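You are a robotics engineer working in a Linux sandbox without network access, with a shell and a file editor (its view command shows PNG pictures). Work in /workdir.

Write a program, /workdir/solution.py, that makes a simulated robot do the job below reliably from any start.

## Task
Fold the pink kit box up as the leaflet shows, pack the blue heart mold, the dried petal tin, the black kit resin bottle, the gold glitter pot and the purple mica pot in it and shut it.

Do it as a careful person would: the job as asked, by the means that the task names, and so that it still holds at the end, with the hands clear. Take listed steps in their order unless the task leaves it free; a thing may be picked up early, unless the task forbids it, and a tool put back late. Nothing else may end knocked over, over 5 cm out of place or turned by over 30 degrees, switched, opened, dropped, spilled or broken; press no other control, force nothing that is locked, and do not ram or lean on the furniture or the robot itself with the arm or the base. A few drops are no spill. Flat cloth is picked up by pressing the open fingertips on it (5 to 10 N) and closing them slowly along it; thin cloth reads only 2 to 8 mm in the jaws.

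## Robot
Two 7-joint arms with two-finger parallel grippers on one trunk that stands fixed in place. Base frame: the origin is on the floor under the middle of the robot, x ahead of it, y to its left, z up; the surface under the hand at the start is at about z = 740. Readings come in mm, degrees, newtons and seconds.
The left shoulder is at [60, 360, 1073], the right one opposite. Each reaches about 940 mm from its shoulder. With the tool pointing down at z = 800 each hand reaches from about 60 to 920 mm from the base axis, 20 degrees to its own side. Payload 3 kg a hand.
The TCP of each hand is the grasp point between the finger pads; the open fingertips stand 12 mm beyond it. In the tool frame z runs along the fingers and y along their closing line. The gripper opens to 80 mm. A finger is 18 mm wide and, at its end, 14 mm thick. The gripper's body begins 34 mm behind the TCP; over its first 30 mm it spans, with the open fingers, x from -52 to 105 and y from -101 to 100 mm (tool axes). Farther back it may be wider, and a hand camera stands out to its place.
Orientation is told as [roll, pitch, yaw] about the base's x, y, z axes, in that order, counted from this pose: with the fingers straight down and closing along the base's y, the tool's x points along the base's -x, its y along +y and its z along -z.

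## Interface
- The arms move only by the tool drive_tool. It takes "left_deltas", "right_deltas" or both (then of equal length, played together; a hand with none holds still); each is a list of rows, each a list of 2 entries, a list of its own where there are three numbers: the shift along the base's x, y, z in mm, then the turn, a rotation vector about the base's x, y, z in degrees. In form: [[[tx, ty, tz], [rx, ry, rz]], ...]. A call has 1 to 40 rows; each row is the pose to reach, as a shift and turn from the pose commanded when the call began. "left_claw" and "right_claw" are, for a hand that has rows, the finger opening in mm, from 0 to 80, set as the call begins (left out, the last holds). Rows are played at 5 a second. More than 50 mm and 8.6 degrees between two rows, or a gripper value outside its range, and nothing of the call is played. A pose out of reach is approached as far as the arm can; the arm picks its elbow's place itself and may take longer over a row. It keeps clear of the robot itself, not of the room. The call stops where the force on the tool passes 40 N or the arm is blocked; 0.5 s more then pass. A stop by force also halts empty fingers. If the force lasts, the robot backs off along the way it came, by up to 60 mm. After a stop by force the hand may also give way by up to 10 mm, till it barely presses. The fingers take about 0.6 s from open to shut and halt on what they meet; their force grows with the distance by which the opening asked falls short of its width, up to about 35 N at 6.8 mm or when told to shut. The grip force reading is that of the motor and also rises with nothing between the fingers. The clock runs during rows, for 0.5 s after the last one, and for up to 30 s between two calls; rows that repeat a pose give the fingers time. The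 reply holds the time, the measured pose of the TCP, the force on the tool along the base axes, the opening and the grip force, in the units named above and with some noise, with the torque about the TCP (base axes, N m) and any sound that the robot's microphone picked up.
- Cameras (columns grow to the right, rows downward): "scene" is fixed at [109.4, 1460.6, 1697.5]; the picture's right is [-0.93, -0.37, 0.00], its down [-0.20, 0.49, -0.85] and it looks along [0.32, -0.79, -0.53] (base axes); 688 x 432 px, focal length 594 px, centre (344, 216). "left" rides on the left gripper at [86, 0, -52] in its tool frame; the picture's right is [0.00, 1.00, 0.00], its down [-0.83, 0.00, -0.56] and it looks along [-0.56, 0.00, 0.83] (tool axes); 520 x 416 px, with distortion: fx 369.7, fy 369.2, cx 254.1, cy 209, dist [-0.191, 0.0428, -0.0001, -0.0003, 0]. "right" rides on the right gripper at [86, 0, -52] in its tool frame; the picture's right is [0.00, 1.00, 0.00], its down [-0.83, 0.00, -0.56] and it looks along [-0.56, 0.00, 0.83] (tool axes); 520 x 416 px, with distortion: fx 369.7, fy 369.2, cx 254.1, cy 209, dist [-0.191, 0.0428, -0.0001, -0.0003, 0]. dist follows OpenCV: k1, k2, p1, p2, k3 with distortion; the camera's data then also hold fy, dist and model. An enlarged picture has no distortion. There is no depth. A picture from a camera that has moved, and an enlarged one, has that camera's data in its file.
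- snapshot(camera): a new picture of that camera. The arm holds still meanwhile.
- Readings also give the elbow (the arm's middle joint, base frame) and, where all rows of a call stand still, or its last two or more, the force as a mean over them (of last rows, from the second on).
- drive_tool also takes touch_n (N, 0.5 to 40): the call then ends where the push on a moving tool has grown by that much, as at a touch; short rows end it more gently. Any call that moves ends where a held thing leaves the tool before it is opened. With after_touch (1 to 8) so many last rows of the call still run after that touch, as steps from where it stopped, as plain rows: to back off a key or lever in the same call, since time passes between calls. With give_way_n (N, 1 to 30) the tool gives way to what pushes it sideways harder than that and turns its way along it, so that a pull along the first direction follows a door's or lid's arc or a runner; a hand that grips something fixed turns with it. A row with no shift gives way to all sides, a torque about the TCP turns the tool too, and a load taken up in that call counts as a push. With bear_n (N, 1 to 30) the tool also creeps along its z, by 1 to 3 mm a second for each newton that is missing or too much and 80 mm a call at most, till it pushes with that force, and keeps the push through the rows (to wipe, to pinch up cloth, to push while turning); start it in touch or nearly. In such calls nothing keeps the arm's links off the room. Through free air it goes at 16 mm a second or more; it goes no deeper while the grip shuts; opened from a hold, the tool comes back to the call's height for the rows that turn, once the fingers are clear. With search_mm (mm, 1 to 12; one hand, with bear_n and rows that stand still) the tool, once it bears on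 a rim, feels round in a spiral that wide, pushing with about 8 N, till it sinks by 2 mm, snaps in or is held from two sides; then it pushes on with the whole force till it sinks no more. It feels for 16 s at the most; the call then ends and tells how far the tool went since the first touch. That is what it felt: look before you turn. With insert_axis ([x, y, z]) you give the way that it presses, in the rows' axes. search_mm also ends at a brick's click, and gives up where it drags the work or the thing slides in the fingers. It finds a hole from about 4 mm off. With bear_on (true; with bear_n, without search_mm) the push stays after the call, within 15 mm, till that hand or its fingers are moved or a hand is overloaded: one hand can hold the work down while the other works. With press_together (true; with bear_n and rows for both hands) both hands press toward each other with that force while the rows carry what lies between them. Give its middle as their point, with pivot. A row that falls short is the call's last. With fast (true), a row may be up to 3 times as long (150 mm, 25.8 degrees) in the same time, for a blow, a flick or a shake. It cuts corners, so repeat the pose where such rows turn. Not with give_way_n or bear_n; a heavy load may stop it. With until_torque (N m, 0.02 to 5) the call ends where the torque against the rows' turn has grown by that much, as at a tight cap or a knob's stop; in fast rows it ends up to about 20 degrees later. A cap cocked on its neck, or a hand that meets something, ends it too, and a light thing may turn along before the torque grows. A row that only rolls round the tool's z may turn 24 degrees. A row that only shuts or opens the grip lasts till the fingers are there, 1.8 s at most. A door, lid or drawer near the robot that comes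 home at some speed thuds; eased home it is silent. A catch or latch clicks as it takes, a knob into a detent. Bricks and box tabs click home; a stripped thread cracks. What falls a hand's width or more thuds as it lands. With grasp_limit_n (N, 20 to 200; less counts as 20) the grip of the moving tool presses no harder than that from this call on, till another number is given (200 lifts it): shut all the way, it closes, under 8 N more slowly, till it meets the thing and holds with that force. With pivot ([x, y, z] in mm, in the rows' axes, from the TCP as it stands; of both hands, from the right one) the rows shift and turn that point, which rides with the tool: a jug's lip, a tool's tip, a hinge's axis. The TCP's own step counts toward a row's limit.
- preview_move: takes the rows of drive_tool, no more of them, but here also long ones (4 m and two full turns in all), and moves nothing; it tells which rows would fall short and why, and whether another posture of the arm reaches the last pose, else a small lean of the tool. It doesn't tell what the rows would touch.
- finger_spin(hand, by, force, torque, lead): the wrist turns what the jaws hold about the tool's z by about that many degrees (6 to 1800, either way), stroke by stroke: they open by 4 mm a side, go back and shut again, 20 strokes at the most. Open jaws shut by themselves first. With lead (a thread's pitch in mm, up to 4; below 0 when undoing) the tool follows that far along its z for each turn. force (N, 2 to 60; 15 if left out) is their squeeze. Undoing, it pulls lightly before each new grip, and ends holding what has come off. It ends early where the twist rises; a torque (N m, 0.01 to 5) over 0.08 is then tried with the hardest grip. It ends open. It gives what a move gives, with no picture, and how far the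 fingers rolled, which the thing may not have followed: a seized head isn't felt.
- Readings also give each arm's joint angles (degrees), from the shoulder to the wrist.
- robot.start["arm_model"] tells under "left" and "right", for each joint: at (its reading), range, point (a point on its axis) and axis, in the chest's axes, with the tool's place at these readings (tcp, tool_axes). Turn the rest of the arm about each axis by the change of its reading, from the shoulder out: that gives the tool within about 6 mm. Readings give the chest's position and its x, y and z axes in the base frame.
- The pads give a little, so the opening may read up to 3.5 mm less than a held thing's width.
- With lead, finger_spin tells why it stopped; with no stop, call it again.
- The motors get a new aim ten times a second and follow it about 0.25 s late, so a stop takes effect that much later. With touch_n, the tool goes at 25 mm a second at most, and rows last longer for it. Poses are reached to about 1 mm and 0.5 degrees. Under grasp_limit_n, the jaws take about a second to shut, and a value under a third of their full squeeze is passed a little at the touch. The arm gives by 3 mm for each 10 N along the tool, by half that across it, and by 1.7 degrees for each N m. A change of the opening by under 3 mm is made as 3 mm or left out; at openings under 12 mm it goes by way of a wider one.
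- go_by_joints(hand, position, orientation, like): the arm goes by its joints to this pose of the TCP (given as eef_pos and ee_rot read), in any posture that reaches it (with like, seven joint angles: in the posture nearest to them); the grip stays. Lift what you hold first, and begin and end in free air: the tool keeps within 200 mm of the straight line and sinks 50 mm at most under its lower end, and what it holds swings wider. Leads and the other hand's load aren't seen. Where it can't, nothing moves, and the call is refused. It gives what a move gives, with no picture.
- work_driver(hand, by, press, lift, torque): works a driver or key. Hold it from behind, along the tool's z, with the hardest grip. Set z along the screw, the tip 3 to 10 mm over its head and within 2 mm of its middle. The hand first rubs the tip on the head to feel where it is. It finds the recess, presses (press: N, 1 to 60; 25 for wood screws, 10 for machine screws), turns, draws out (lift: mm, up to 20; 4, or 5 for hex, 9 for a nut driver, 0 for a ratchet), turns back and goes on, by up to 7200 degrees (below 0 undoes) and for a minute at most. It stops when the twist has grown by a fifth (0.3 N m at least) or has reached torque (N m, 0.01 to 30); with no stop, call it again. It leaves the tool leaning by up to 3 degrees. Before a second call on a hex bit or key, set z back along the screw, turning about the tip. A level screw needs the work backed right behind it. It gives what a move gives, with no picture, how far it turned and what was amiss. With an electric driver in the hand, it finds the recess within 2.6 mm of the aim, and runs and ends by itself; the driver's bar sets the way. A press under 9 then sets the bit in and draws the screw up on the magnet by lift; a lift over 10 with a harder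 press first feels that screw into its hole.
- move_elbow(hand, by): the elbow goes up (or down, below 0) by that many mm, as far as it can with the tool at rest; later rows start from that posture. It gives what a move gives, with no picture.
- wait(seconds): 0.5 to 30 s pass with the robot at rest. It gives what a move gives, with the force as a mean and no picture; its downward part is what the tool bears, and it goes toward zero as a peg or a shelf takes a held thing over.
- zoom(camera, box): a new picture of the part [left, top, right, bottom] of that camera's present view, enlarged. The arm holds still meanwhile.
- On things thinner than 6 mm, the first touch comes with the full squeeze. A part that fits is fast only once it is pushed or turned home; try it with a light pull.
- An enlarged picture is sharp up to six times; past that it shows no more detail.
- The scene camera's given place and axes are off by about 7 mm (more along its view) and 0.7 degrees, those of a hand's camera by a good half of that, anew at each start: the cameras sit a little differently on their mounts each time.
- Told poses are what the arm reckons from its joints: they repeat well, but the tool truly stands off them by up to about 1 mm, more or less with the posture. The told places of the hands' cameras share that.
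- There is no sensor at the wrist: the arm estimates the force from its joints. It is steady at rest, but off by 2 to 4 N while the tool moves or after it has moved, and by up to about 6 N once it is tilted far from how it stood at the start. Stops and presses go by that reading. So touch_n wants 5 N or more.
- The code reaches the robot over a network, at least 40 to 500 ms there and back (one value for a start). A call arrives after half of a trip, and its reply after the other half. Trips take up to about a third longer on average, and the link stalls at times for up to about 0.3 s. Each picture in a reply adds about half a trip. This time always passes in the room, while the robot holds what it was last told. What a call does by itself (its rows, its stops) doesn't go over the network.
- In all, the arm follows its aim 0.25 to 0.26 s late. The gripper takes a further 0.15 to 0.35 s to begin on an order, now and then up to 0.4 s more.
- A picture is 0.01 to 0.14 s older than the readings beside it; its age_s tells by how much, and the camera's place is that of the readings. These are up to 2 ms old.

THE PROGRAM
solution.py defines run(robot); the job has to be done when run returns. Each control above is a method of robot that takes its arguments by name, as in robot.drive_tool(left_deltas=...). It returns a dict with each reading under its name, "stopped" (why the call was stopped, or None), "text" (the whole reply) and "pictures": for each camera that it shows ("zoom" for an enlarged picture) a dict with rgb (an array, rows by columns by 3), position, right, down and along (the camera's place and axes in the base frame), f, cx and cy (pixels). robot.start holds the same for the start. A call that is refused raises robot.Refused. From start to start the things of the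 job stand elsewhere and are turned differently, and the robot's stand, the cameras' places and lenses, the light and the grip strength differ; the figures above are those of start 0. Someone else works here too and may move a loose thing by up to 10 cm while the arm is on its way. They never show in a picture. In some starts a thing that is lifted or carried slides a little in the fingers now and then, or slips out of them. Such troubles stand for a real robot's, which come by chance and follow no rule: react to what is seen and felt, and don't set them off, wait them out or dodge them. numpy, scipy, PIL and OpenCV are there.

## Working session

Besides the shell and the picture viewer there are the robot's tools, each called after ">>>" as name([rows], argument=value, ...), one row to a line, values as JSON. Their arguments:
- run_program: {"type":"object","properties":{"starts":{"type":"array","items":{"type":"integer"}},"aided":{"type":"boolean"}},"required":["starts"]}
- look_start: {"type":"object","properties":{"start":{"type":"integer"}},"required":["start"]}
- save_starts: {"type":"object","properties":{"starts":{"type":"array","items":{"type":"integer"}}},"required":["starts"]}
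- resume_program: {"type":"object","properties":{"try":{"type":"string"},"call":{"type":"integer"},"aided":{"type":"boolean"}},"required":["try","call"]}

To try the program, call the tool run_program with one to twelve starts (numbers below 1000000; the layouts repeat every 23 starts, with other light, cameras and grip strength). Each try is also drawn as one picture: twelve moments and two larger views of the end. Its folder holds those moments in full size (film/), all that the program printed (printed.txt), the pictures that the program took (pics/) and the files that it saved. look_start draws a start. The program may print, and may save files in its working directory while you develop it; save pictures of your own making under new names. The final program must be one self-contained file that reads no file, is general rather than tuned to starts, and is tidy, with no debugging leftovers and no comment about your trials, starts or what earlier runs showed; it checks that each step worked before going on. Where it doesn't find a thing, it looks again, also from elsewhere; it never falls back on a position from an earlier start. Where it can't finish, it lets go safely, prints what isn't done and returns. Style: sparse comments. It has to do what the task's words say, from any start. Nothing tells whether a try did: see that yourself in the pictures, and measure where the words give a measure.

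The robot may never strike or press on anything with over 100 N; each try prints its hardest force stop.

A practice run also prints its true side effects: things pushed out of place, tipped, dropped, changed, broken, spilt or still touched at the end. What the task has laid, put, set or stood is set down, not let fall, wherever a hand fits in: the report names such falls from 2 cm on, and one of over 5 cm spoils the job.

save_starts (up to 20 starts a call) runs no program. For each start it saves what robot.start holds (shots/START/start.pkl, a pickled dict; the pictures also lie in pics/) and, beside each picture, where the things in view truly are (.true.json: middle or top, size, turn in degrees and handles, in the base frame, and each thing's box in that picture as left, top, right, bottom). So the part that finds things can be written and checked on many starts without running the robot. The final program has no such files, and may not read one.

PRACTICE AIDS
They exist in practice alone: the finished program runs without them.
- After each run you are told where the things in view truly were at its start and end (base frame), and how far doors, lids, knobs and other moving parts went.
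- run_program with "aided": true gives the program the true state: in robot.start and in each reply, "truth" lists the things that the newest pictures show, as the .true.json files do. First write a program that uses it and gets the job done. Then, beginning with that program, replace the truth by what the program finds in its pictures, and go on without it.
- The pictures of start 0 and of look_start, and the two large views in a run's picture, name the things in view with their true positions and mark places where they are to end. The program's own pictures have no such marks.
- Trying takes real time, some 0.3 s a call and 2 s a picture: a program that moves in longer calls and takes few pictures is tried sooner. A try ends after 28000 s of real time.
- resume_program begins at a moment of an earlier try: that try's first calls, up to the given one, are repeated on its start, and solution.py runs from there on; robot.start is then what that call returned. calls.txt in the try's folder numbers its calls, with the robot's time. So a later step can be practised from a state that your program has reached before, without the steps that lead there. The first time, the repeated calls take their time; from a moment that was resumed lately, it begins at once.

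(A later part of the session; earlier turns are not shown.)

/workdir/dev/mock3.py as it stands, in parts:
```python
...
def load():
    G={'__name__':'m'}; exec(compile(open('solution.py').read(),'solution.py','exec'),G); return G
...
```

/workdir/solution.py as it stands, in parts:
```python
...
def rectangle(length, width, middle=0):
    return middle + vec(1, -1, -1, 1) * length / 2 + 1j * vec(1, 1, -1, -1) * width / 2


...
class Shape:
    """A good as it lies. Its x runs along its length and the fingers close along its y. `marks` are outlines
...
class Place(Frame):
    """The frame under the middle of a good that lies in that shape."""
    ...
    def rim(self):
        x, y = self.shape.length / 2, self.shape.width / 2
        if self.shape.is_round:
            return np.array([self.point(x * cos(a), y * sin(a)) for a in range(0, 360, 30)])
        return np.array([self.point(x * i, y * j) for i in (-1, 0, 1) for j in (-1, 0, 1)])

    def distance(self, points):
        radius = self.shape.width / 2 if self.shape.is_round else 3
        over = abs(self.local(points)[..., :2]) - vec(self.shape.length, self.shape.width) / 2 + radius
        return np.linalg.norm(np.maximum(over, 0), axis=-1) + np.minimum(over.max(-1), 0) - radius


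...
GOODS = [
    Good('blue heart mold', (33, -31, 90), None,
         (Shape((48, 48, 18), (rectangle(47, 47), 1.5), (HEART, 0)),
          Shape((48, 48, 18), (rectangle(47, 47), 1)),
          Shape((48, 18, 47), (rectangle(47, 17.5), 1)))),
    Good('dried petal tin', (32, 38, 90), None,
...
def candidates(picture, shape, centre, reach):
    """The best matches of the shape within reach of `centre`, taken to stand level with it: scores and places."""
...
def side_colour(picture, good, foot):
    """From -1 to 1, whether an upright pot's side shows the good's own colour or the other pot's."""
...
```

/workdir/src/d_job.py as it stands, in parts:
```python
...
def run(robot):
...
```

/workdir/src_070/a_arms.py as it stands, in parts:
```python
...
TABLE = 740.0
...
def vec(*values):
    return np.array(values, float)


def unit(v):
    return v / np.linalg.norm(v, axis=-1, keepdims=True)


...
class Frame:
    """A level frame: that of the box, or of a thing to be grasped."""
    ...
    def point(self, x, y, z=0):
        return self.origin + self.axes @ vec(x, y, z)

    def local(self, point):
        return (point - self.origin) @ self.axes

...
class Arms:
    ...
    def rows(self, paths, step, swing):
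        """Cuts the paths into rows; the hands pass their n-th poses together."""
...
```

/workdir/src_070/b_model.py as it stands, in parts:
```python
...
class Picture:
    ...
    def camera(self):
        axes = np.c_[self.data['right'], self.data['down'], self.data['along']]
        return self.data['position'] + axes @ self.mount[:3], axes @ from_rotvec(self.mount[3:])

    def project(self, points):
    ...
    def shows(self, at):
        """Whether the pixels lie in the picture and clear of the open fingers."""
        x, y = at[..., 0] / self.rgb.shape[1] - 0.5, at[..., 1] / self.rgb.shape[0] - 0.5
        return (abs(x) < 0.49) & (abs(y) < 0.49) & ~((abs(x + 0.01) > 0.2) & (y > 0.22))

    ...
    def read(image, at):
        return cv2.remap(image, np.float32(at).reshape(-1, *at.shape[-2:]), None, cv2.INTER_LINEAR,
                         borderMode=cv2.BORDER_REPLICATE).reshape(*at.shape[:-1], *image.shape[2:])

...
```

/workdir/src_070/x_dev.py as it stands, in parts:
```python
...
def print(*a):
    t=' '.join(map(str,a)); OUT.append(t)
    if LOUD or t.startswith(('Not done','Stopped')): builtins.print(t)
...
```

```bash
cd /workdir; cat dev/lp.py; cat dev/tumb2.py | head -60; python3 - <<'EOF'
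import pickle,cv2,numpy as np
sel=[(116,248),(123,238),(124,261),(126,247),(127,274),(127,312),(120,262),(117,286),(124,267)]
ims=[]
for s,c in sel:
    L=pickle.load(open(f'runs/071_start{s}/log.pkl','rb'))
    e=min(L,key=lambda e:abs(e['call']-c)); im=cv2.imdecode(e['pic']['rgb'],1)[...,::-1].copy()
    cv2.putText(im,f"{s} #{e['call']}",(5,20),0,0.6,(0,255,0),2); ims.append(im)
cv2.imwrite('pics/a.png',np.vstack([np.hstack(ims[i:i+3]) for i in (0,3,6)]))
EOF
```

```text
"""lp.py RUN call call ... -> pics/a.png montage of logged pictures"""
import sys,pickle,cv2,numpy as np
ims=[]
for a in sys.argv[1:]:
    if not a.isdigit(): L=pickle.load(open(f'/workdir/runs/{a}/log.pkl','rb')); continue
    e=min(L,key=lambda e:abs(e['call']-int(a))); im=cv2.imdecode(e['pic']['rgb'],1)[...,::-1].copy()
    cv2.putText(im,f"{e['call']} {e['hand']}",(4,16),0,.5,(0,255,0),1); ims.append(im)
c=3 if len(ims)!=4 else 2
while len(ims)%c and len(ims)>c: ims.append(np.zeros_like(ims[0]))
cv2.imwrite('/workdir/pics/a.png',np.vstack([np.hstack(ims[i:i+c]) for i in range(0,len(ims),c)]))
import sys; sys.path.insert(0,'/workdir/dev')
from tumb import *
import glob,multiprocessing as mp
def red(P,pl):
    m=(pl.rim()+pl.origin)/2+Z*pl.shape.height; r,g,b=np.log(P.read(P.rgb,P.project(m)).T+20); return np.percentile(r-g,[25,50,70])
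def work(run):
    out=[]; L=pickle.load(open(f'{run}/log.pkl','rb')); seen=set(); n=0
    for e in L:
        w=e['where']
        if not any(k in w for k in('search','look_')): continue
        P=load(e); eye,ax=P.camera()
        key=(tuple((eye/15).round()),tuple(tuple(e['truth'][g.name]['centre']) for g in GOODS))
        if key in seen: continue
        seen.add(key); n+=1
        tr=np.array([e['truth'][g.name]['centre'][:2] for g in GOODS])
        for gi,g in enumerate(GOODS[:3]):
            t=e['truth'][g.name]; c=vec(*t['centre'])
            if t['tilt'] in(90,180) and e['fresh'][g.name]>=e['call'] and P.shows(P.project(c)) and (eye-c)[2]/np.linalg.norm(eye-c)>.7:
                k=1 if t['tilt']==180 else 2
                sc,pl=next(candidates(P,g.shapes[k],vec(*c[:2],t['foot_top_z'][0]),12))
                if np.linalg.norm(pl.origin[:2]-c[:2])<6: out.append((1,gi,k,sc,*red(P,pl),run[-8:],e['call']))
            if n%3==0:
                z=743 if 'into' in w else 748; c=eye+ax[:,2]*(z-eye[2])/ax[2,2]
                for k in 1,2:
                    for sc,pl in candidates(P,g.shapes[k],c,90 if 'into' in w else 200 if 'search' in w else 120):
                        if sc>.6 and np.linalg.norm(tr-pl.origin[:2],axis=1).min()>32: out.append((0,gi,k,sc,*red(P,pl),run[-8:],e['call'],pl.origin[:2].round().tolist()))
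    return out
if __name__=='__main__':
    R=sum(mp.Pool(2).map(work,sorted(glob.glob('/workdir/runs/070_*'))+['/workdir/runs/067_start16','/workdir/runs/069_start46']),[])
    pickle.dump(R,open('/workdir/dev/tumb2.pkl','wb'))
```

View /workdir/pics/a.png

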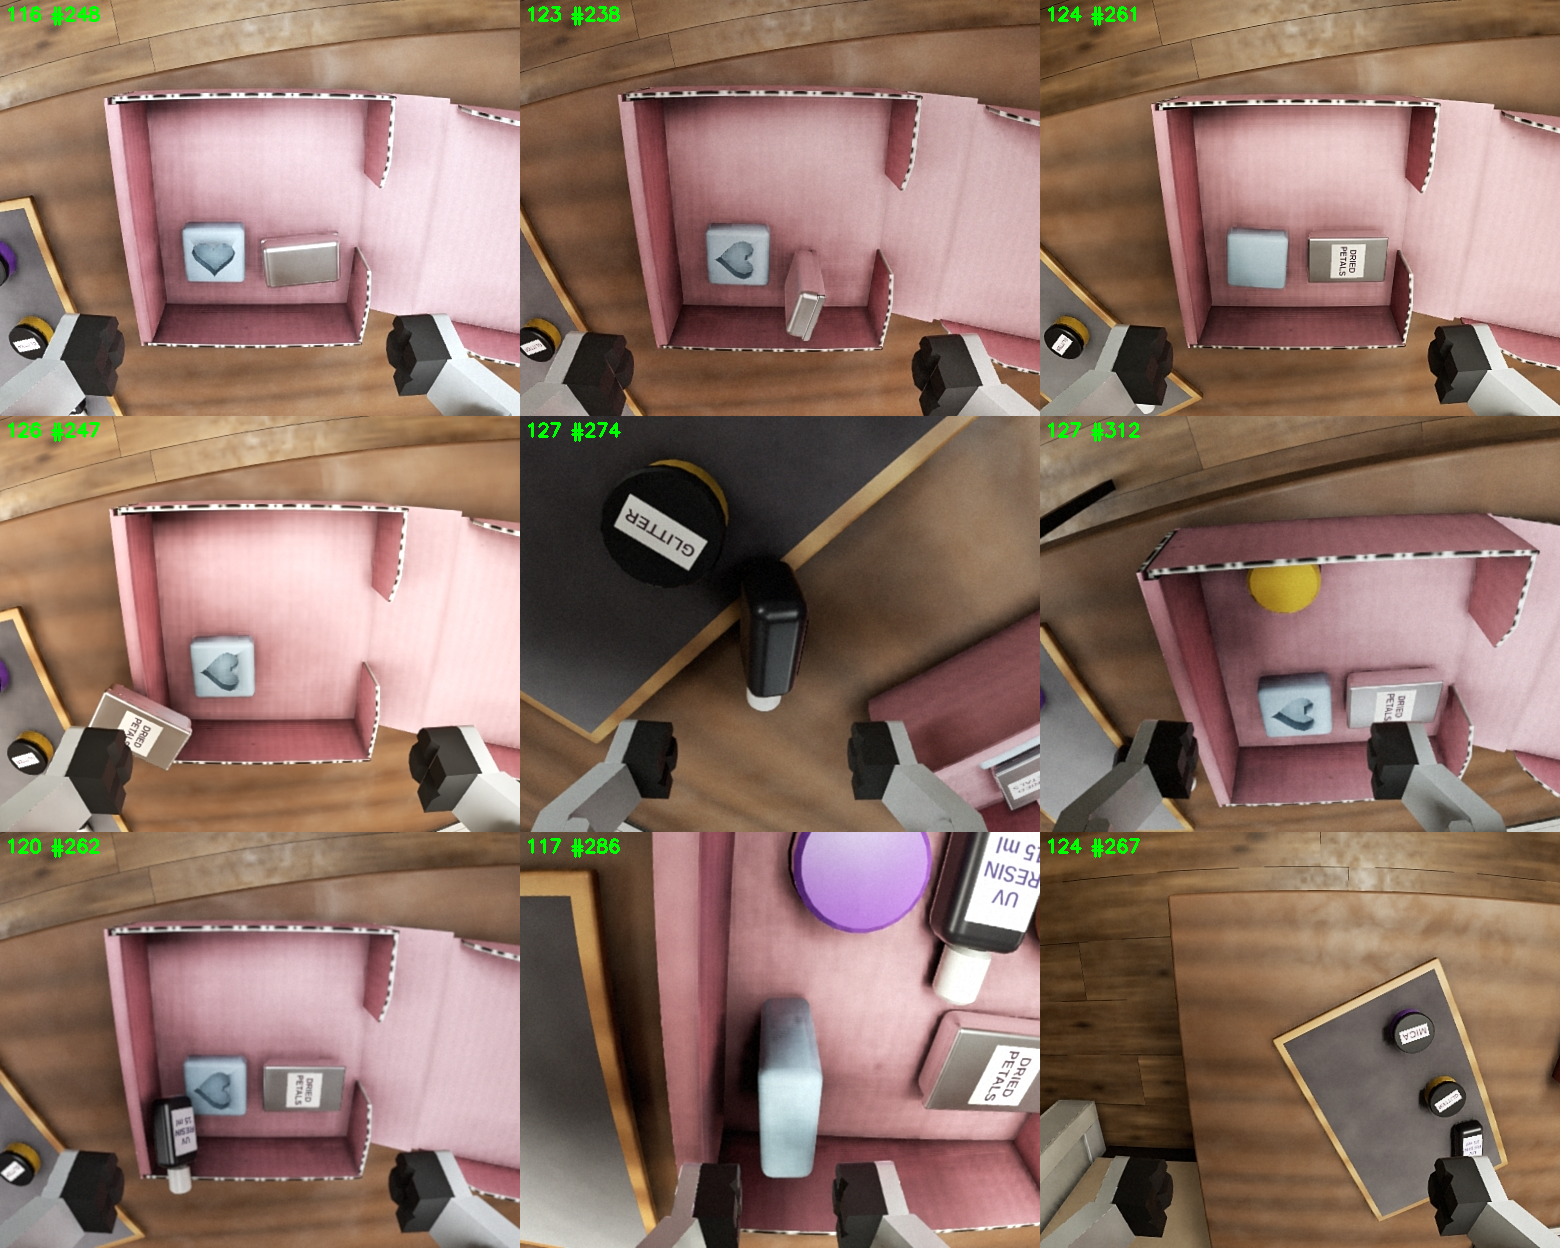

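```bash
cd /workdir; cat dev/tumb.py; bash mk.sh a_arms.py b_model.py c_goods.py c_eyes.py d_job.py x_dev.py; python3 - <<'EOF'
import pickle
L=pickle.load(open('runs/071_start127/log.pkl','rb'))
e=[e for e in L if e['call']==274][0]; print(e['where'],e['truth']['black kit resin bottle'])
print(sum(1 for e in L if any(k in e['where'] for k in('search','look_'))))
EOF
```

```text
"""scores of tumbled shapes on logged pictures"""
import sys,pickle,numpy as np,cv2
exec(open('/workdir/src/a_arms.py').read()+open('/workdir/src/b_model.py').read()+open('/workdir/src/c_goods.py').read())
np.set_printoptions(suppress=True,precision=2,linewidth=200)
def load(e):
    p=dict(e['pic']); p['rgb']=cv2.imdecode(p['rgb'],1); return Picture(p,e['mount'])
if __name__=='__main__':
  for run in sys.argv[1:]:
    for e in pickle.load(open(f'/workdir/runs/{run}/log.pkl','rb')):
        P=None
        for g in GOODS:
            t=e['truth'].get(g.name)
            if not t or t['tilt']<20 or e['fresh'][g.name]<e['call']: continue
            P=P or load(e); c=vec(*t['centre']); k=1 if t['tilt']>150 else 2
            level=min((740,748,743),key=lambda z:abs(z-(c[2]-{1:g.shapes[0].height,2:g.shapes[0].width}[k]/2)))
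            if abs(level-(c[2]-{1:g.shapes[0].height,2:g.shapes[0].width}[k]/2))>3 or not P.shows(P.project(c)): continue
            dist=np.linalg.norm(P.camera()[0]-c); ang=np.degrees(np.arccos((P.camera()[0]-c)[2]/dist))
            if ang>48: continue
            w=[]
            for i,s in enumerate(g.shapes):
                sc,pl=next(candidates(P,s,vec(c[0],c[1],level),24))
                w.append(('*' if i==k else ' ')+f'{sc:.2f}/{np.linalg.norm(pl.origin[:2]-c[:2]):4.1f}')
            print(run[:3],e['call'],f'{g.name.split()[-2]:8}',k,f'd{dist:.0f} a{ang:2.0f}',*w)
look_at:796<pick:1093<pack:1134 {'name': 'black kit resin bottle', 'centre': [669.0, -44.0, 760.0], 'size': [30.0, 72.0, 20.0], 'yaw': 89.0, 'tilt': 102, 'foot_top_z': [736.0, 783.0]}
63
```

```bash
cd /workdir; cat > dev/cand.py <<'EOF'
"""candidate data set: every shape's best matches on logged pictures, with rectified patches"""
import sys; sys.path.insert(0,'/workdir/dev')
from tumb import *
import glob,multiprocessing as mp
cv2.setNumThreads(1)
GRID=np.stack(np.meshgrid(np.arange(-45,46,1.5),np.arange(-33,34,1.5),[0]),-1)[:,:,0]
def work(run):
    out=[]; L=pickle.load(open(f'{run}/log.pkl','rb')); seen=set()
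    for e in L:
        w=e['where']
        if not any(k in w.split('<')[0] for k in('search','look_')): continue
        P=load(e); eye,ax=P.camera()
        key=(tuple((eye/25).round()),tuple(tuple(np.round(np.array(e['truth'][g.name]['centre'])/4)) for g in GOODS))
        if key in seen: continue
        seen.add(key)
        kind='into' if 'into' in w else 'search' if 'search' in w else 'wide' if eye[2]>893 else 'close'
        box=Frame((*e['state'][:2],TABLE),e['state'][2])
        if kind=='into': c=box.point(0,0,3); reach=90
        elif kind=='search': c=eye+ax[:,2]*(748-eye[2])/ax[2,2]; reach=200
        else:
            down=np.array([0,0,-1.]); toolx=-unit(vec(*ax[:2,2],0)); c=eye-86*toolx; c[2]=743 if (abs(box.local(c)[:2])<90).all() else 748; reach=120 if kind=='wide' else 24
        cands=[]
        for gi,g in enumerate(GOODS[:4]):
            for k,s in enumerate(g.shapes):
                for sc,pl in candidates(P,s,c,reach):
                    if sc>.5:
                        pts=pl.origin+GRID@pl.axes.T+Z*s.height
                        cands.append(dict(g=gi,k=k,score=float(sc),origin=pl.origin,yaw=pl.yaw,patch=P.read(P.rgb,P.project(pts)).astype(np.uint8),
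                            side=side_colour(P,GOODS[3],pl.origin) if gi==3 and k==0 else 0))
        tr=[dict(e['truth'][g.name],fresh=e['fresh'][g.name]>=e['call'],shown=bool(P.shows(P.project(vec(*e['truth'][g.name]['centre']))))) for g in GOODS]
        out.append(dict(run=run[-12:],call=e['call'],kind=kind,centre=c,reach=reach,truth=tr,cands=cands,box=e['state'][:3],eye=eye))
    return out
if __name__=='__main__':
    R=sum(mp.Pool(2).map(work,sorted(glob.glob('/workdir/runs/07[01]_*')),1),[])
    pickle.dump(R,open('/workdir/dev/cand.pkl','wb')); print(len(R))
EOF
time OMP_NUM_THREADS=1 python3 dev/cand.py
```

```text
840
real	8m45.873s
user	16m53.384s
sys	0m2.628s
```

```bash
cd /workdir; cat > dev/cand2.py <<'EOF'
import sys; sys.path.insert(0,'/workdir/dev')
from tumb import *
R=pickle.load(open('/workdir/dev/cand.pkl','rb'))
def kind(t): return 0 if t['tilt']<25 else 1 if t['tilt']>155 else 2 if 70<t['tilt']<110 else 3
for r in R:
    for c in r['cands']:
        ts=[r['truth'][c['g']]] if c['g']<3 else r['truth'][3:]
        t=min(ts,key=lambda t:np.linalg.norm(c['origin'][:2]-t['centre'][:2]))
        c['err']=np.linalg.norm(c['origin'][:2]-t['centre'][:2]); c['tk']=kind(t); c['r']=r
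        c['other']=min(np.linalg.norm(c['origin'][:2]-t['centre'][:2]) for t in r['truth'])
        c['lab']='true' if c['err']<9 and c['tk']==c['k'] else 'near' if c['err']<35 else 'onother' if c['other']<25 else 'false'
C=[c for r in R for c in r['cands']]
if __name__=='__main__':
  for g in range(4):
    for k in range(len(GOODS[g].shapes)):
        print(GOODS[g].name,k)
        for lab in 'true','onother','false':
            s=np.array([c['score'] for c in C if c['g']==g and c['k']==k and c['lab']==lab])
            if len(s): print('   ',lab,len(s),np.percentile(s,[5,25,50,75,95,99.5]),'>.62:',(s>.62).sum(),'>.7:',(s>.7).sum())
EOF
python3 dev/cand2.py
```

```text
blue heart mold 0
    true 281 [0.59 0.81 0.86 0.92 0.94 0.95] >.62: 261 >.7: 247
    onother 315 [0.5  0.51 0.53 0.56 0.63 0.74] >.62: 18 >.7: 7
    false 209 [0.5  0.51 0.52 0.54 0.57 0.61] >.62: 1 >.7: 0
blue heart mold 1
    true 68 [0.55 0.85 0.95 0.96 0.96 0.97] >.62: 60 >.7: 57
    onother 730 [0.51 0.56 0.6  0.65 0.71 0.89] >.62: 279 >.7: 46
    false 1353 [0.51 0.53 0.55 0.59 0.64 0.71] >.62: 134 >.7: 10
blue heart mold 2
    true 42 [0.59 0.69 0.95 0.95 0.96 0.97] >.62: 37 >.7: 30
    onother 833 [0.52 0.6  0.67 0.74 0.8  0.87] >.62: 571 >.7: 340
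    false 2446 [0.55 0.62 0.68 0.72 0.77 0.83] >.62: 1821 >.7: 932
dried petal tin 0
    true 257 [0.6  0.79 0.89 0.94 0.98 0.99] >.62: 240 >.7: 205
    onother 238 [0.5  0.51 0.53 0.55 0.64 0.76] >.62: 15 >.7: 4
    false 32 [0.5  0.51 0.53 0.55 0.61 0.68] >.62: 2 >.7: 0
dried petal tin 1
    true 44 [0.55 0.65 0.74 0.81 0.85 0.89] >.62: 35 >.7: 29
    onother 981 [0.5  0.53 0.55 0.59 0.67 0.81] >.62: 130 >.7: 34
    false 843 [0.51 0.53 0.56 0.6  0.7  0.77] >.62: 164 >.7: 33
dried petal tin 2
    true 18 [0.57 0.66 0.73 0.79 0.89 0.91] >.62: 15 >.7: 12
    onother 504 [0.52 0.57 0.65 0.7  0.76 0.83] >.62: 297 >.7: 135
    false 2622 [0.52 0.59 0.65 0.69 0.75 0.79] >.62: 1642 >.7: 546
black kit resin bottle 0
    true 281 [0.75 0.95 0.97 0.98 0.98 0.99] >.62: 273 >.7: 270
    onother 980 [0.51 0.54 0.57 0.61 0.69 0.73] >.62: 197 >.7: 28
    false 1411 [0.51 0.54 0.57 0.6  0.66 0.7 ] >.62: 205 >.7: 12
black kit resin bottle 1
    true 40 [0.56 0.64 0.74 0.92 0.94 0.94] >.62: 31 >.7: 23
    onother 291 [0.5  0.52 0.53 0.56 0.6  0.68] >.62: 7 >.7: 0
    false 1709 [0.51 0.53 0.56 0.59 0.65 0.78] >.62: 194 >.7: 28
black kit resin bottle 2
    true 6 [0.61 0.65 0.69 0.73 0.75 0.75] >.62: 5 >.7: 2
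    onother 282 [0.5  0.52 0.54 0.59 0.63 0.68] >.62: 35 >.7: 1
    false 1921 [0.51 0.54 0.57 0.61 0.68 0.76] >.62: 384 >.7: 69
gold glitter pot 0
    true 633 [0.82 0.94 0.96 0.98 0.99 0.99] >.62: 621 >.7: 617
    onother 940 [0.51 0.53 0.58 0.66 0.74 0.78] >.62: 338 >.7: 148
    false 546 [0.5  0.52 0.54 0.58 0.69 0.72] >.62: 79 >.7: 18
gold glitter pot 1
    true 40 [0.56 0.8  0.94 0.96 0.98 0.98] >.62: 35 >.7: 32
    onother 1210 [0.51 0.54 0.58 0.63 0.7  0.73] >.62: 360 >.7: 51
    false 263 [0.51 0.54 0.6  0.68 0.73 0.76] >.62: 114 >.7: 48
```

```bash
cd /workdir; cat > dev/cand3.py <<'EOF'
import sys; sys.path.insert(0,'/workdir/dev')
from cand2 import *
rng=np.random.default_rng(0); rows=[]
for g,k in (0,2),(1,1),(1,2),(2,1),(2,2):
    for labs in ('true',),('false','onother'):
        cs=[c for c in C if c['g']==g and c['k']==k and c['lab'] in labs and (labs[0]=='true' or c['score']>.66)]
        cs=[cs[i] for i in rng.permutation(len(cs))[:13]]
        ims=[]
        for c in cs:
            im=cv2.resize(c['patch'][...,::-1],None,fx=2,fy=2); cv2.putText(im,f"{c['score']:.2f}{c['r']['kind'][0]}",(2,11),0,.4,(0,255,0) if labs[0]=='true' else (0,0,255),1); ims.append(im)
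        ims+=[np.zeros_like(ims[0])]*(13-len(ims)); rows.append(np.hstack(ims))
cv2.imwrite('/workdir/pics/a.png',np.vstack(rows))
EOF
python3 dev/cand3.py
```

```text
(no output)
```

View /workdir/pics/a.png

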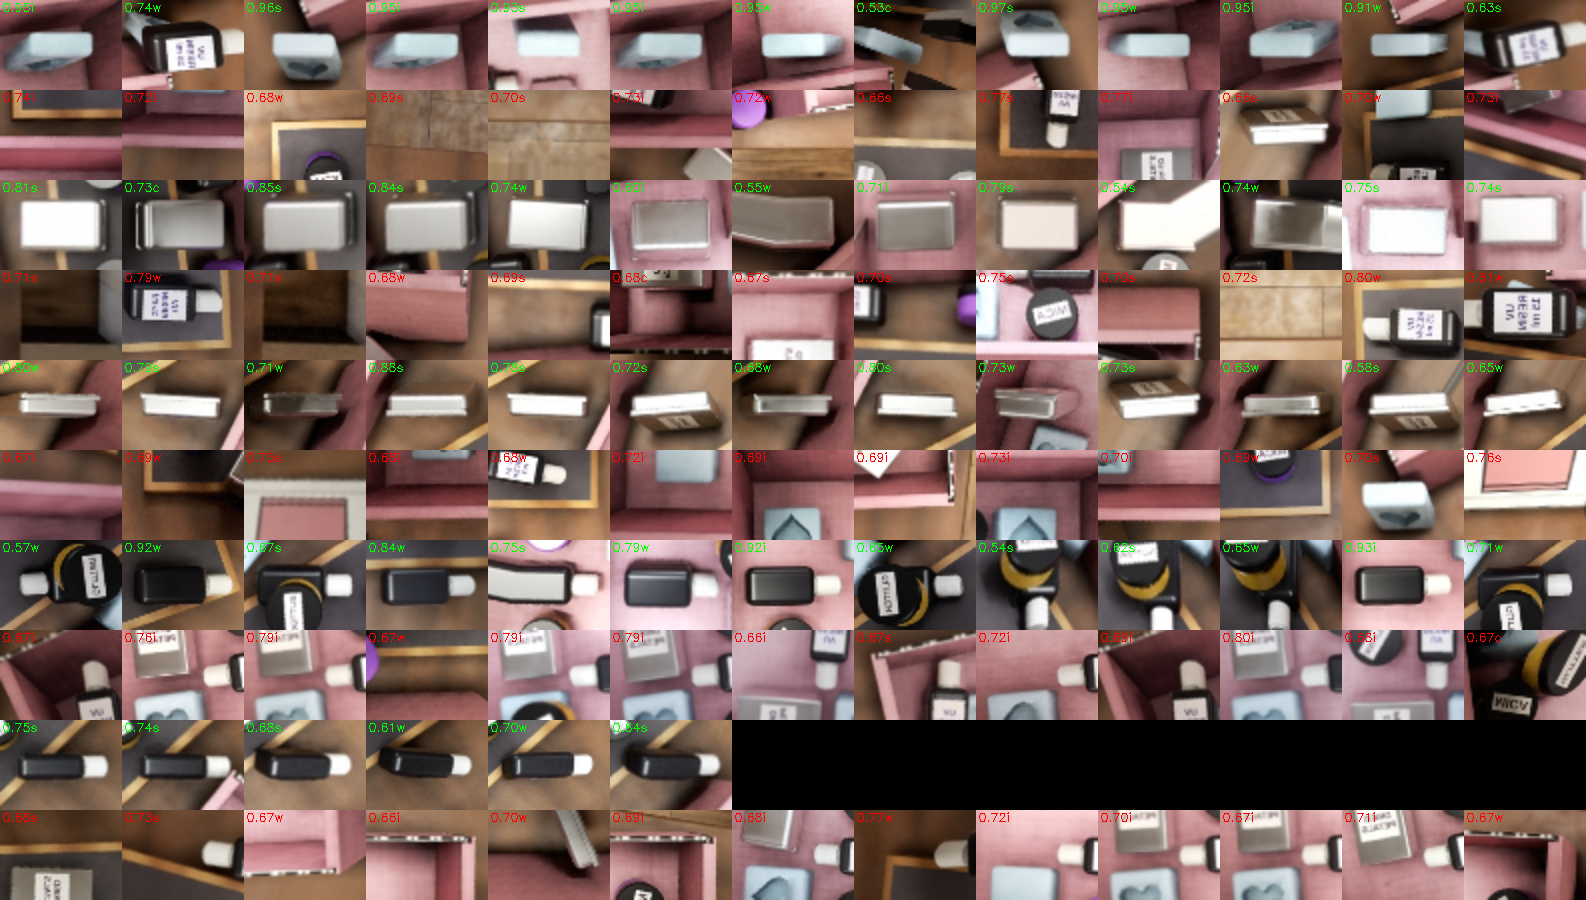

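```bash
cd /workdir; cat > dev/cand4.py <<'EOF'
import sys; sys.path.insert(0,'/workdir/dev')
from cand2 import *
def samples(c,pts):
    i=np.round((pts.imag+33)/1.5).astype(int); j=np.round((pts.real+45)/1.5).astype(int)
    return np.log(c['patch'][i,j].astype(float).T+20)
def mid(c):
    s=GOODS[c['g']].shapes[c['k']]; p=Place((0,0,0),0,s).rim()/2; return p[:,0]+1j*p[:,1]
if __name__=='__main__':
  for g,k in (0,0),(0,1),(0,2),(1,0),(1,1),(1,2),(2,1),(2,2):
    print(GOODS[g].name,k)
    for labs in ('true',),('false',):
        cs=[c for c in C if c['g']==g and c['k']==k and c['lab'] in labs and c['score']>.62]
        if not cs: continue
        F=[]
        for c in cs:
            pts=mid(c)
            if g==2: pts=pts-10
            r,gr,b=samples(c,pts); F.append([np.median(r-gr),np.median(b-r),np.median(np.exp(gr)-20)])
        F=np.array(F); q=[2,10,25,50,75,90,98]
        print('  ',labs[0],len(cs),'r-g',np.percentile(F[:,0],q),'b-r',np.percentile(F[:,1],q),'G',np.percentile(F[:,2],q).round())
EOF
python3 dev/cand4.py
```

```text
blue heart mold 0
   true 261 r-g [-0.14 -0.12 -0.1  -0.08 -0.06 -0.04 -0.01] b-r [0.01 0.05 0.08 0.11 0.16 0.18 0.22] G [116. 143. 170. 190. 218. 233. 251.]
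   false 1 r-g [0.2 0.2 0.2 0.2 0.2 0.2 0.2] b-r [-0.39 -0.39 -0.39 -0.39 -0.39 -0.39 -0.39] G [104. 104. 104. 104. 104. 104. 104.]
blue heart mold 1
   true 60 r-g [-0.11 -0.1  -0.08 -0.06 -0.04  0.    0.  ] b-r [0.   0.   0.05 0.08 0.1  0.13 0.18] G [165. 177. 196. 217. 239. 254. 254.]
   false 134 r-g [0.04 0.08 0.14 0.22 0.26 0.31 0.37] b-r [-0.51 -0.4  -0.3  -0.21 -0.13 -0.07  0.01] G [ 52.  87. 114. 142. 167. 195. 227.]
blue heart mold 2
   true 37 r-g [-0.12 -0.11 -0.09 -0.08 -0.01  0.01  0.02] b-r [-0.02  0.    0.03  0.09  0.1   0.12  0.14] G [166. 183. 207. 220. 238. 247. 254.]
   false 1821 r-g [0.   0.03 0.11 0.23 0.38 0.48 0.56] b-r [-0.56 -0.47 -0.38 -0.28 -0.14 -0.02  0.02] G [ 51.  73.  90. 121. 153. 189. 246.]
dried petal tin 0
   true 240 r-g [-0.01  0.    0.01  0.02  0.04  0.06  0.08] b-r [-0.16 -0.13 -0.09 -0.04 -0.    0.    0.02] G [ 84. 120. 136. 160. 209. 242. 254.]
   false 2 r-g [0.04 0.06 0.09 0.14 0.2  0.23 0.25] b-r [-0.46 -0.43 -0.36 -0.24 -0.13 -0.06 -0.02] G [ 61.  71.  88. 118. 148. 165. 175.]
dried petal tin 1
   true 35 r-g [-0.02  0.    0.    0.01  0.04  0.05  0.07] b-r [-0.14 -0.08 -0.07 -0.03 -0.01  0.    0.04] G [112. 138. 168. 209. 241. 252. 254.]
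   false 164 r-g [0.05 0.08 0.18 0.26 0.36 0.44 0.58] b-r [-0.7  -0.65 -0.56 -0.43 -0.27 -0.13 -0.04] G [ 24.  31.  40.  68. 119. 161. 197.]
dried petal tin 2
   true 15 r-g [0.   0.   0.   0.   0.02 0.07 0.07] b-r [-0.14 -0.12 -0.07 -0.02 -0.   -0.    0.  ] G [ 98. 122. 163. 233. 254. 254. 254.]
   false 1642 r-g [0.03 0.09 0.21 0.38 0.5  0.58 0.66] b-r [-0.65 -0.57 -0.49 -0.41 -0.28 -0.11  0.  ] G [  9.  50.  66.  82. 106. 130. 196.]
black kit resin bottle 1
   true 31 r-g [-0.03 -0.02 -0.02  0.01  0.02  0.05  0.09] b-r [-0.05 -0.03 -0.03 -0.02  0.07  0.09  0.1 ] G [ 13.  18.  40.  75.  84. 123. 217.]
   false 194 r-g [0.06 0.18 0.24 0.3  0.37 0.46 0.54] b-r [-0.63 -0.49 -0.4  -0.3  -0.21 -0.15 -0.04] G [ 17.  38.  68. 103. 121. 143. 168.]
black kit resin bottle 2
   true 5 r-g [-0.02 -0.02 -0.01  0.    0.    0.01  0.01] b-r [0.04 0.04 0.04 0.05 0.06 0.06 0.06] G [44. 44. 44. 49. 61. 64. 66.]
   false 384 r-g [0.07 0.15 0.26 0.36 0.41 0.5  0.6 ] b-r [-0.73 -0.5  -0.41 -0.37 -0.29 -0.2  -0.11] G [ 18.  38.  58.  78. 104. 141. 190.]
```

```bash
cd /workdir; cat > dev/cand5.py <<'EOF'
import sys; sys.path.insert(0,'/workdir/dev')
from cand4 import *
from collections import Counter
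def pts(c):
    s=GOODS[c['g']].shapes[c['k']]
    return np.array([x*s.length*.35+1j*y*s.width*.25 for x in (-1,-.5,0,.5,1) for y in (-1,0,1)])
def old(c,g):
    if c['k']==0: return 0 if c['g']<3 else .25-.2*c['side']*(1 if g==3 else -1)
    r,gr,b=samples(c,mid(c))
    if g>=3: return .32*np.mean((gr-b if g==3 else b-gr)<.18)
    return .32*np.clip(6*np.percentile(r-gr,70),0,1)
def new(c,g,w=.35,bias={}):
    if g>=3: return old(c,g)
    r,gr,b=samples(c,pts(c))
    ok=(r-gr<.04)&(gr>4.75) if g==0 else r-gr<.13
    return w*(1-ok.mean())+bias.get((g,c['k']),0)
def run(pen,thr=.62,show=False):
    N=Counter()
    for r in R:
      if r['kind']=='close': continue
      for fallen in range(3):
        S=[]
        for g in range(5):
            tk=kind(r['truth'][g]); ks=range(3) if g==fallen else [tk if tk<3 else 0]
            S+=[(c['score']-pen(c,g),g,c) for c in r['cands'] if c['g']==min(g,3) and c['k'] in ks]
        found={}
        for s,g,c in sorted(S,key=lambda s:-s[0]):
            if s>thr and g not in found and all(p.distance(c['origin'])>8 for _,p,_ in found.values()):
                found[g]=s,Place(c['origin'],c['yaw'],GOODS[g].shapes[c['k']]),c
        t=r['truth'][fallen]; inview=t['fresh'] and t['shown'] and abs(np.array(t['centre'][:2])-r['centre'][:2]).max()<r['reach']-5
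        box=Frame((*r['box'][:2],TABLE),r['box'][2]); ins=(abs(box.local(vec(*t['centre']))[:2])<90).all()
        inview=inview and (r['kind']=='wide' or ins==(r['kind']=='into'))
        res='miss' if fallen not in found else 'hit' if found[fallen][2]['err']<9 else 'near' if found[fallen][2]['err']<35 else 'FALSE'
        if res=='hit' and found[fallen][2]['k']!=kind(t) and kind(t)<3: res='hitS'
        N[(fallen,kind(t) if inview else 'away'),res]+=1
        if show and res=='FALSE': print(r['run'],r['call'],r['kind'],fallen,found[fallen][2]['k'],round(found[fallen][0],2),found[fallen][2]['lab'],found[fallen][1].origin.round())
    for key in sorted({k for k,_ in N},key=str): print('  ',key,{r:N[key,r] for r in('hit','hitS','near','miss','FALSE') if N[key,r]})
if __name__=='__main__':
    print('old'); run(old); print('new'); run(new)
EOF
python3 dev/cand5.py
```

```text
old
   (0, 'away') {'hit': 14, 'hitS': 46, 'near': 1, 'miss': 237, 'FALSE': 41}
   (0, 0) {'hit': 8, 'hitS': 175, 'near': 8, 'miss': 14, 'FALSE': 4}
   (0, 1) {'hit': 44, 'miss': 10, 'FALSE': 1}
   (0, 2) {'hit': 23, 'near': 1, 'miss': 15, 'FALSE': 9}
   (1, 'away') {'hit': 13, 'hitS': 14, 'near': 2, 'miss': 306, 'FALSE': 20}
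   (1, 0) {'hit': 137, 'hitS': 68, 'near': 15, 'miss': 14, 'FALSE': 2}
   (1, 1) {'hit': 18, 'hitS': 1, 'near': 3, 'miss': 15}
   (1, 2) {'hit': 11, 'miss': 12}
   (2, 'away') {'hit': 20, 'hitS': 4, 'near': 9, 'miss': 232, 'FALSE': 75}
   (2, 0) {'hit': 223, 'near': 24, 'miss': 7, 'FALSE': 4}
   (2, 1) {'hit': 16, 'hitS': 6, 'miss': 15, 'FALSE': 1}
   (2, 2) {'hit': 5, 'miss': 5}
   (2, 3) {'hit': 3, 'near': 1, 'FALSE': 1}
new
   (0, 'away') {'hit': 13, 'hitS': 46, 'near': 1, 'miss': 250, 'FALSE': 29}
   (0, 0) {'hit': 6, 'hitS': 170, 'near': 9, 'miss': 20, 'FALSE': 4}
   (0, 1) {'hit': 44, 'miss': 10, 'FALSE': 1}
   (0, 2) {'hit': 23, 'near': 1, 'miss': 17, 'FALSE': 7}
   (1, 'away') {'hit': 9, 'hitS': 18, 'near': 2, 'miss': 255, 'FALSE': 71}
   (1, 0) {'hit': 78, 'hitS': 127, 'near': 18, 'miss': 6, 'FALSE': 7}
   (1, 1) {'hit': 24, 'near': 4, 'miss': 9}
   (1, 2) {'hit': 13, 'miss': 9, 'FALSE': 1}
   (2, 'away') {'hit': 18, 'hitS': 7, 'near': 10, 'miss': 298, 'FALSE': 7}
   (2, 0) {'hit': 218, 'hitS': 4, 'near': 25, 'miss': 11}
   (2, 1) {'hit': 19, 'hitS': 3, 'near': 1, 'miss': 13, 'FALSE': 2}
   (2, 2) {'hit': 4, 'hitS': 2, 'miss': 4}
   (2, 3) {'near': 2, 'miss': 2, 'FALSE': 1}
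```

```bash
cd /workdir; python3 - <<'EOF'
import re
s=open('dev/cand5.py').read()
s=s.replace("res='hitS'","res='hitS' if 2 in (found[fallen][2]['k'],kind(t)) else 'hit'")
s=s.replace("if show and res=='FALSE': print(","if res in('FALSE','hitS'): BAD.append((fallen,res,found[fallen]))\n        if show and res=='FALSE': print(")
s=s.replace("def run(pen","BAD=[]\ndef run(pen")
s=s.replace("print('old'); run(old); print('new'); run(new)","""run(new)
    rng=np.random.default_rng(0); rows=[]
    for f in range(3):
      for res,n in (('FALSE',2),('hitS',1)):
        cs=[b[2] for b in BAD if b[0]==f and b[1]==res]; cs=[cs[i] for i in rng.permutation(len(cs))[:13*n]]; ims=[]
        for sc,_,c in cs:
            im=cv2.resize(c['patch'][...,::-1],None,fx=2,fy=2); cv2.putText(im,f"{sc:.2f}{c['r']['kind'][0]} g{f} k{c['k']}",(2,11),0,.4,(0,255,0) if res=='hitS' else (0,0,255),1); ims.append(im)
        ims+=[np.zeros((90,122,3),np.uint8)]*(13*n-len(ims)); rows+=[np.hstack(ims[i*13:i*13+13]) for i in range(n)]
    cv2.imwrite('/workdir/pics/a.png',np.vstack(rows))""")
open('dev/cand5.py','w').write(s)
EOF
python3 dev/cand5.py | grep -c .
```

```text
13
```

View /workdir/pics/a.png

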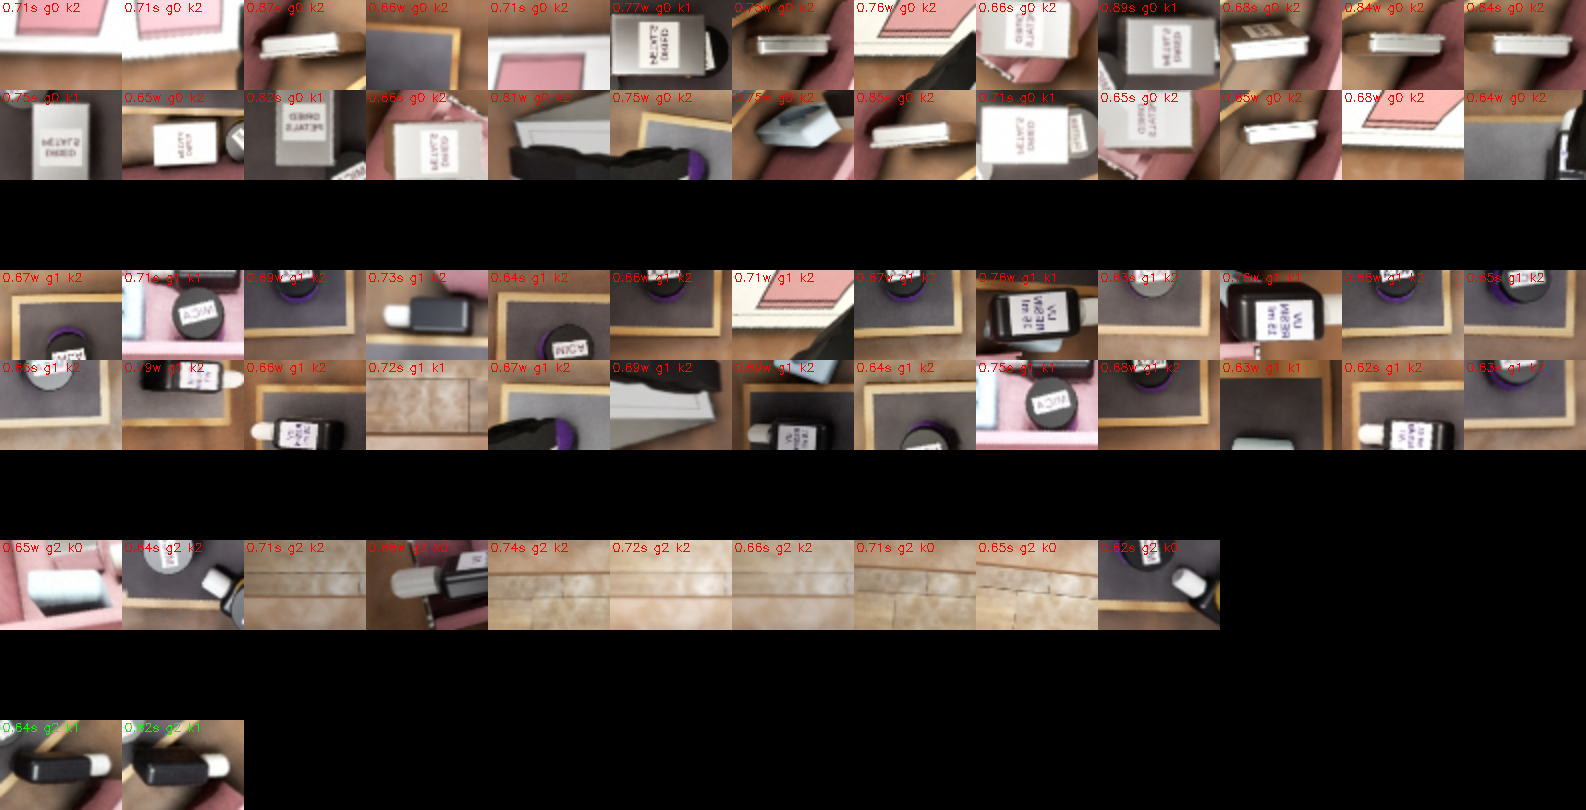

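```bash
cd /workdir; python3 - <<'EOF'
s=open('dev/cand5.py').read()
s=s.replace("ok=(r-gr<.04)&(gr>4.75) if g==0 else r-gr<.13","ok=(r-(gr+b)/2<(.03,.14,.14)[g])&(np.exp(gr)-20>(95,80,0)[g])")
open('dev/cand5.py','w').write(s)
EOF
python3 dev/cand5.py
cat > dev/cand6.py <<'EOF'
import sys; sys.path.insert(0,'/workdir/dev')
from cand2 import *
LOGS={}
def pic(r):
    run=r['run'][r['run'].index('07'):] if '07' in r['run'][:3] else r['run']
    if run not in LOGS: LOGS[run]={e['call']:e for e in pickle.load(open(f'/workdir/runs/{run}/log.pkl','rb'))}
    return load(LOGS[run][r['call']])
def cases(g,k):
    for r in R:
        t=r['truth'][g]
        if kind(t)==k and t['fresh'] and t['shown'] and abs(np.array(t['centre'][:2])-r['centre'][:2]).max()<r['reach']-3: yield r,t
def test(g,k,shapes):
    res=[]
    for r,t in cases(g,k):
        P=pic(r); c=vec(*t['centre']); lv=c[2]-{1:GOODS[g].shapes[0].height,2:GOODS[g].shapes[0].width}[k]/2
        row=[]
        for s in shapes:
            sc,pl=next(candidates(P,s,vec(*c[:2],lv),8)); row+=[sc,np.linalg.norm(pl.origin[:2]-c[:2])]
        res.append(row)
    res=np.array(res); print(GOODS[g].name,k,len(res))
    for i in range(len(shapes)): print('  ',i,np.percentile(res[:,2*i],[10,25,50,75,90]),np.percentile(res[:,2*i+1],[50,90]))
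if __name__=='__main__':
    S=lambda size,*m:Shape(size,*m)
    test(1,1,[S((62,40,h),*[(rectangle(a,b),w) for a,b,w in m]) for h,m in [(17,[(61,39.5,0)]),(18,[(58,36,0)]),(18,[(56,34,0)]),(18,[(54,33,0)]),(18,[(56,34,1)]),(18,[(59,37.5,0)])]])
    test(1,2,[S((62,18,h),*[(rectangle(a,b),w) for a,b,w in m]) for h,m in [(39,[(61,18,0)]),(39,[(58,16,0)]),(39,[(56,15,0)]),(39,[(58,16,1)]),(39,[(59,17,1)])]])
EOF
python3 dev/cand6.py
```

```text
   (0, 'away') {'hit': 59, 'near': 1, 'miss': 254, 'FALSE': 25}
   (0, 0) {'hit': 175, 'near': 11, 'miss': 20, 'FALSE': 3}
   (0, 1) {'hit': 44, 'miss': 10, 'FALSE': 1}
   (0, 2) {'hit': 23, 'near': 2, 'miss': 18, 'FALSE': 5}
   (1, 'away') {'hit': 27, 'near': 2, 'miss': 277, 'FALSE': 49}
   (1, 0) {'hit': 206, 'near': 17, 'miss': 11, 'FALSE': 2}
   (1, 1) {'hit': 22, 'near': 4, 'miss': 11}
   (1, 2) {'hit': 12, 'miss': 10, 'FALSE': 1}
   (2, 'away') {'hit': 24, 'near': 9, 'miss': 304, 'FALSE': 3}
   (2, 0) {'hit': 222, 'near': 25, 'miss': 11}
   (2, 1) {'hit': 22, 'near': 1, 'miss': 13, 'FALSE': 2}
   (2, 2) {'hit': 5, 'hitS': 1, 'miss': 4}
   (2, 3) {'hit': 1, 'near': 1, 'miss': 2, 'FALSE': 1}
dried petal tin 1 46
   0 [0.62 0.65 0.76 0.84 0.88] [2.09 4.72]
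   1 [0.66 0.87 0.92 0.95 0.96] [1.8  2.91]
   2 [0.66 0.82 0.91 0.96 0.97] [1.58 2.69]
   3 [0.65 0.84 0.91 0.94 0.97] [1.46 2.52]
   4 [0.68 0.89 0.96 0.98 0.99] [2.06 3.61]
   5 [0.64 0.81 0.88 0.92 0.94] [1.8  2.96]
dried petal tin 2 30
   0 [0.58 0.62 0.77 0.81 0.83] [2.83 5.62]
   1 [0.55 0.61 0.82 0.89 0.93] [2.52 5.32]
   2 [0.56 0.64 0.86 0.93 0.94] [2.62 6.1 ]
   3 [0.65 0.7  0.86 0.96 0.98] [2.52 4.54]
   4 [0.62 0.71 0.86 0.94 0.95] [2.52 5.6 ]
```

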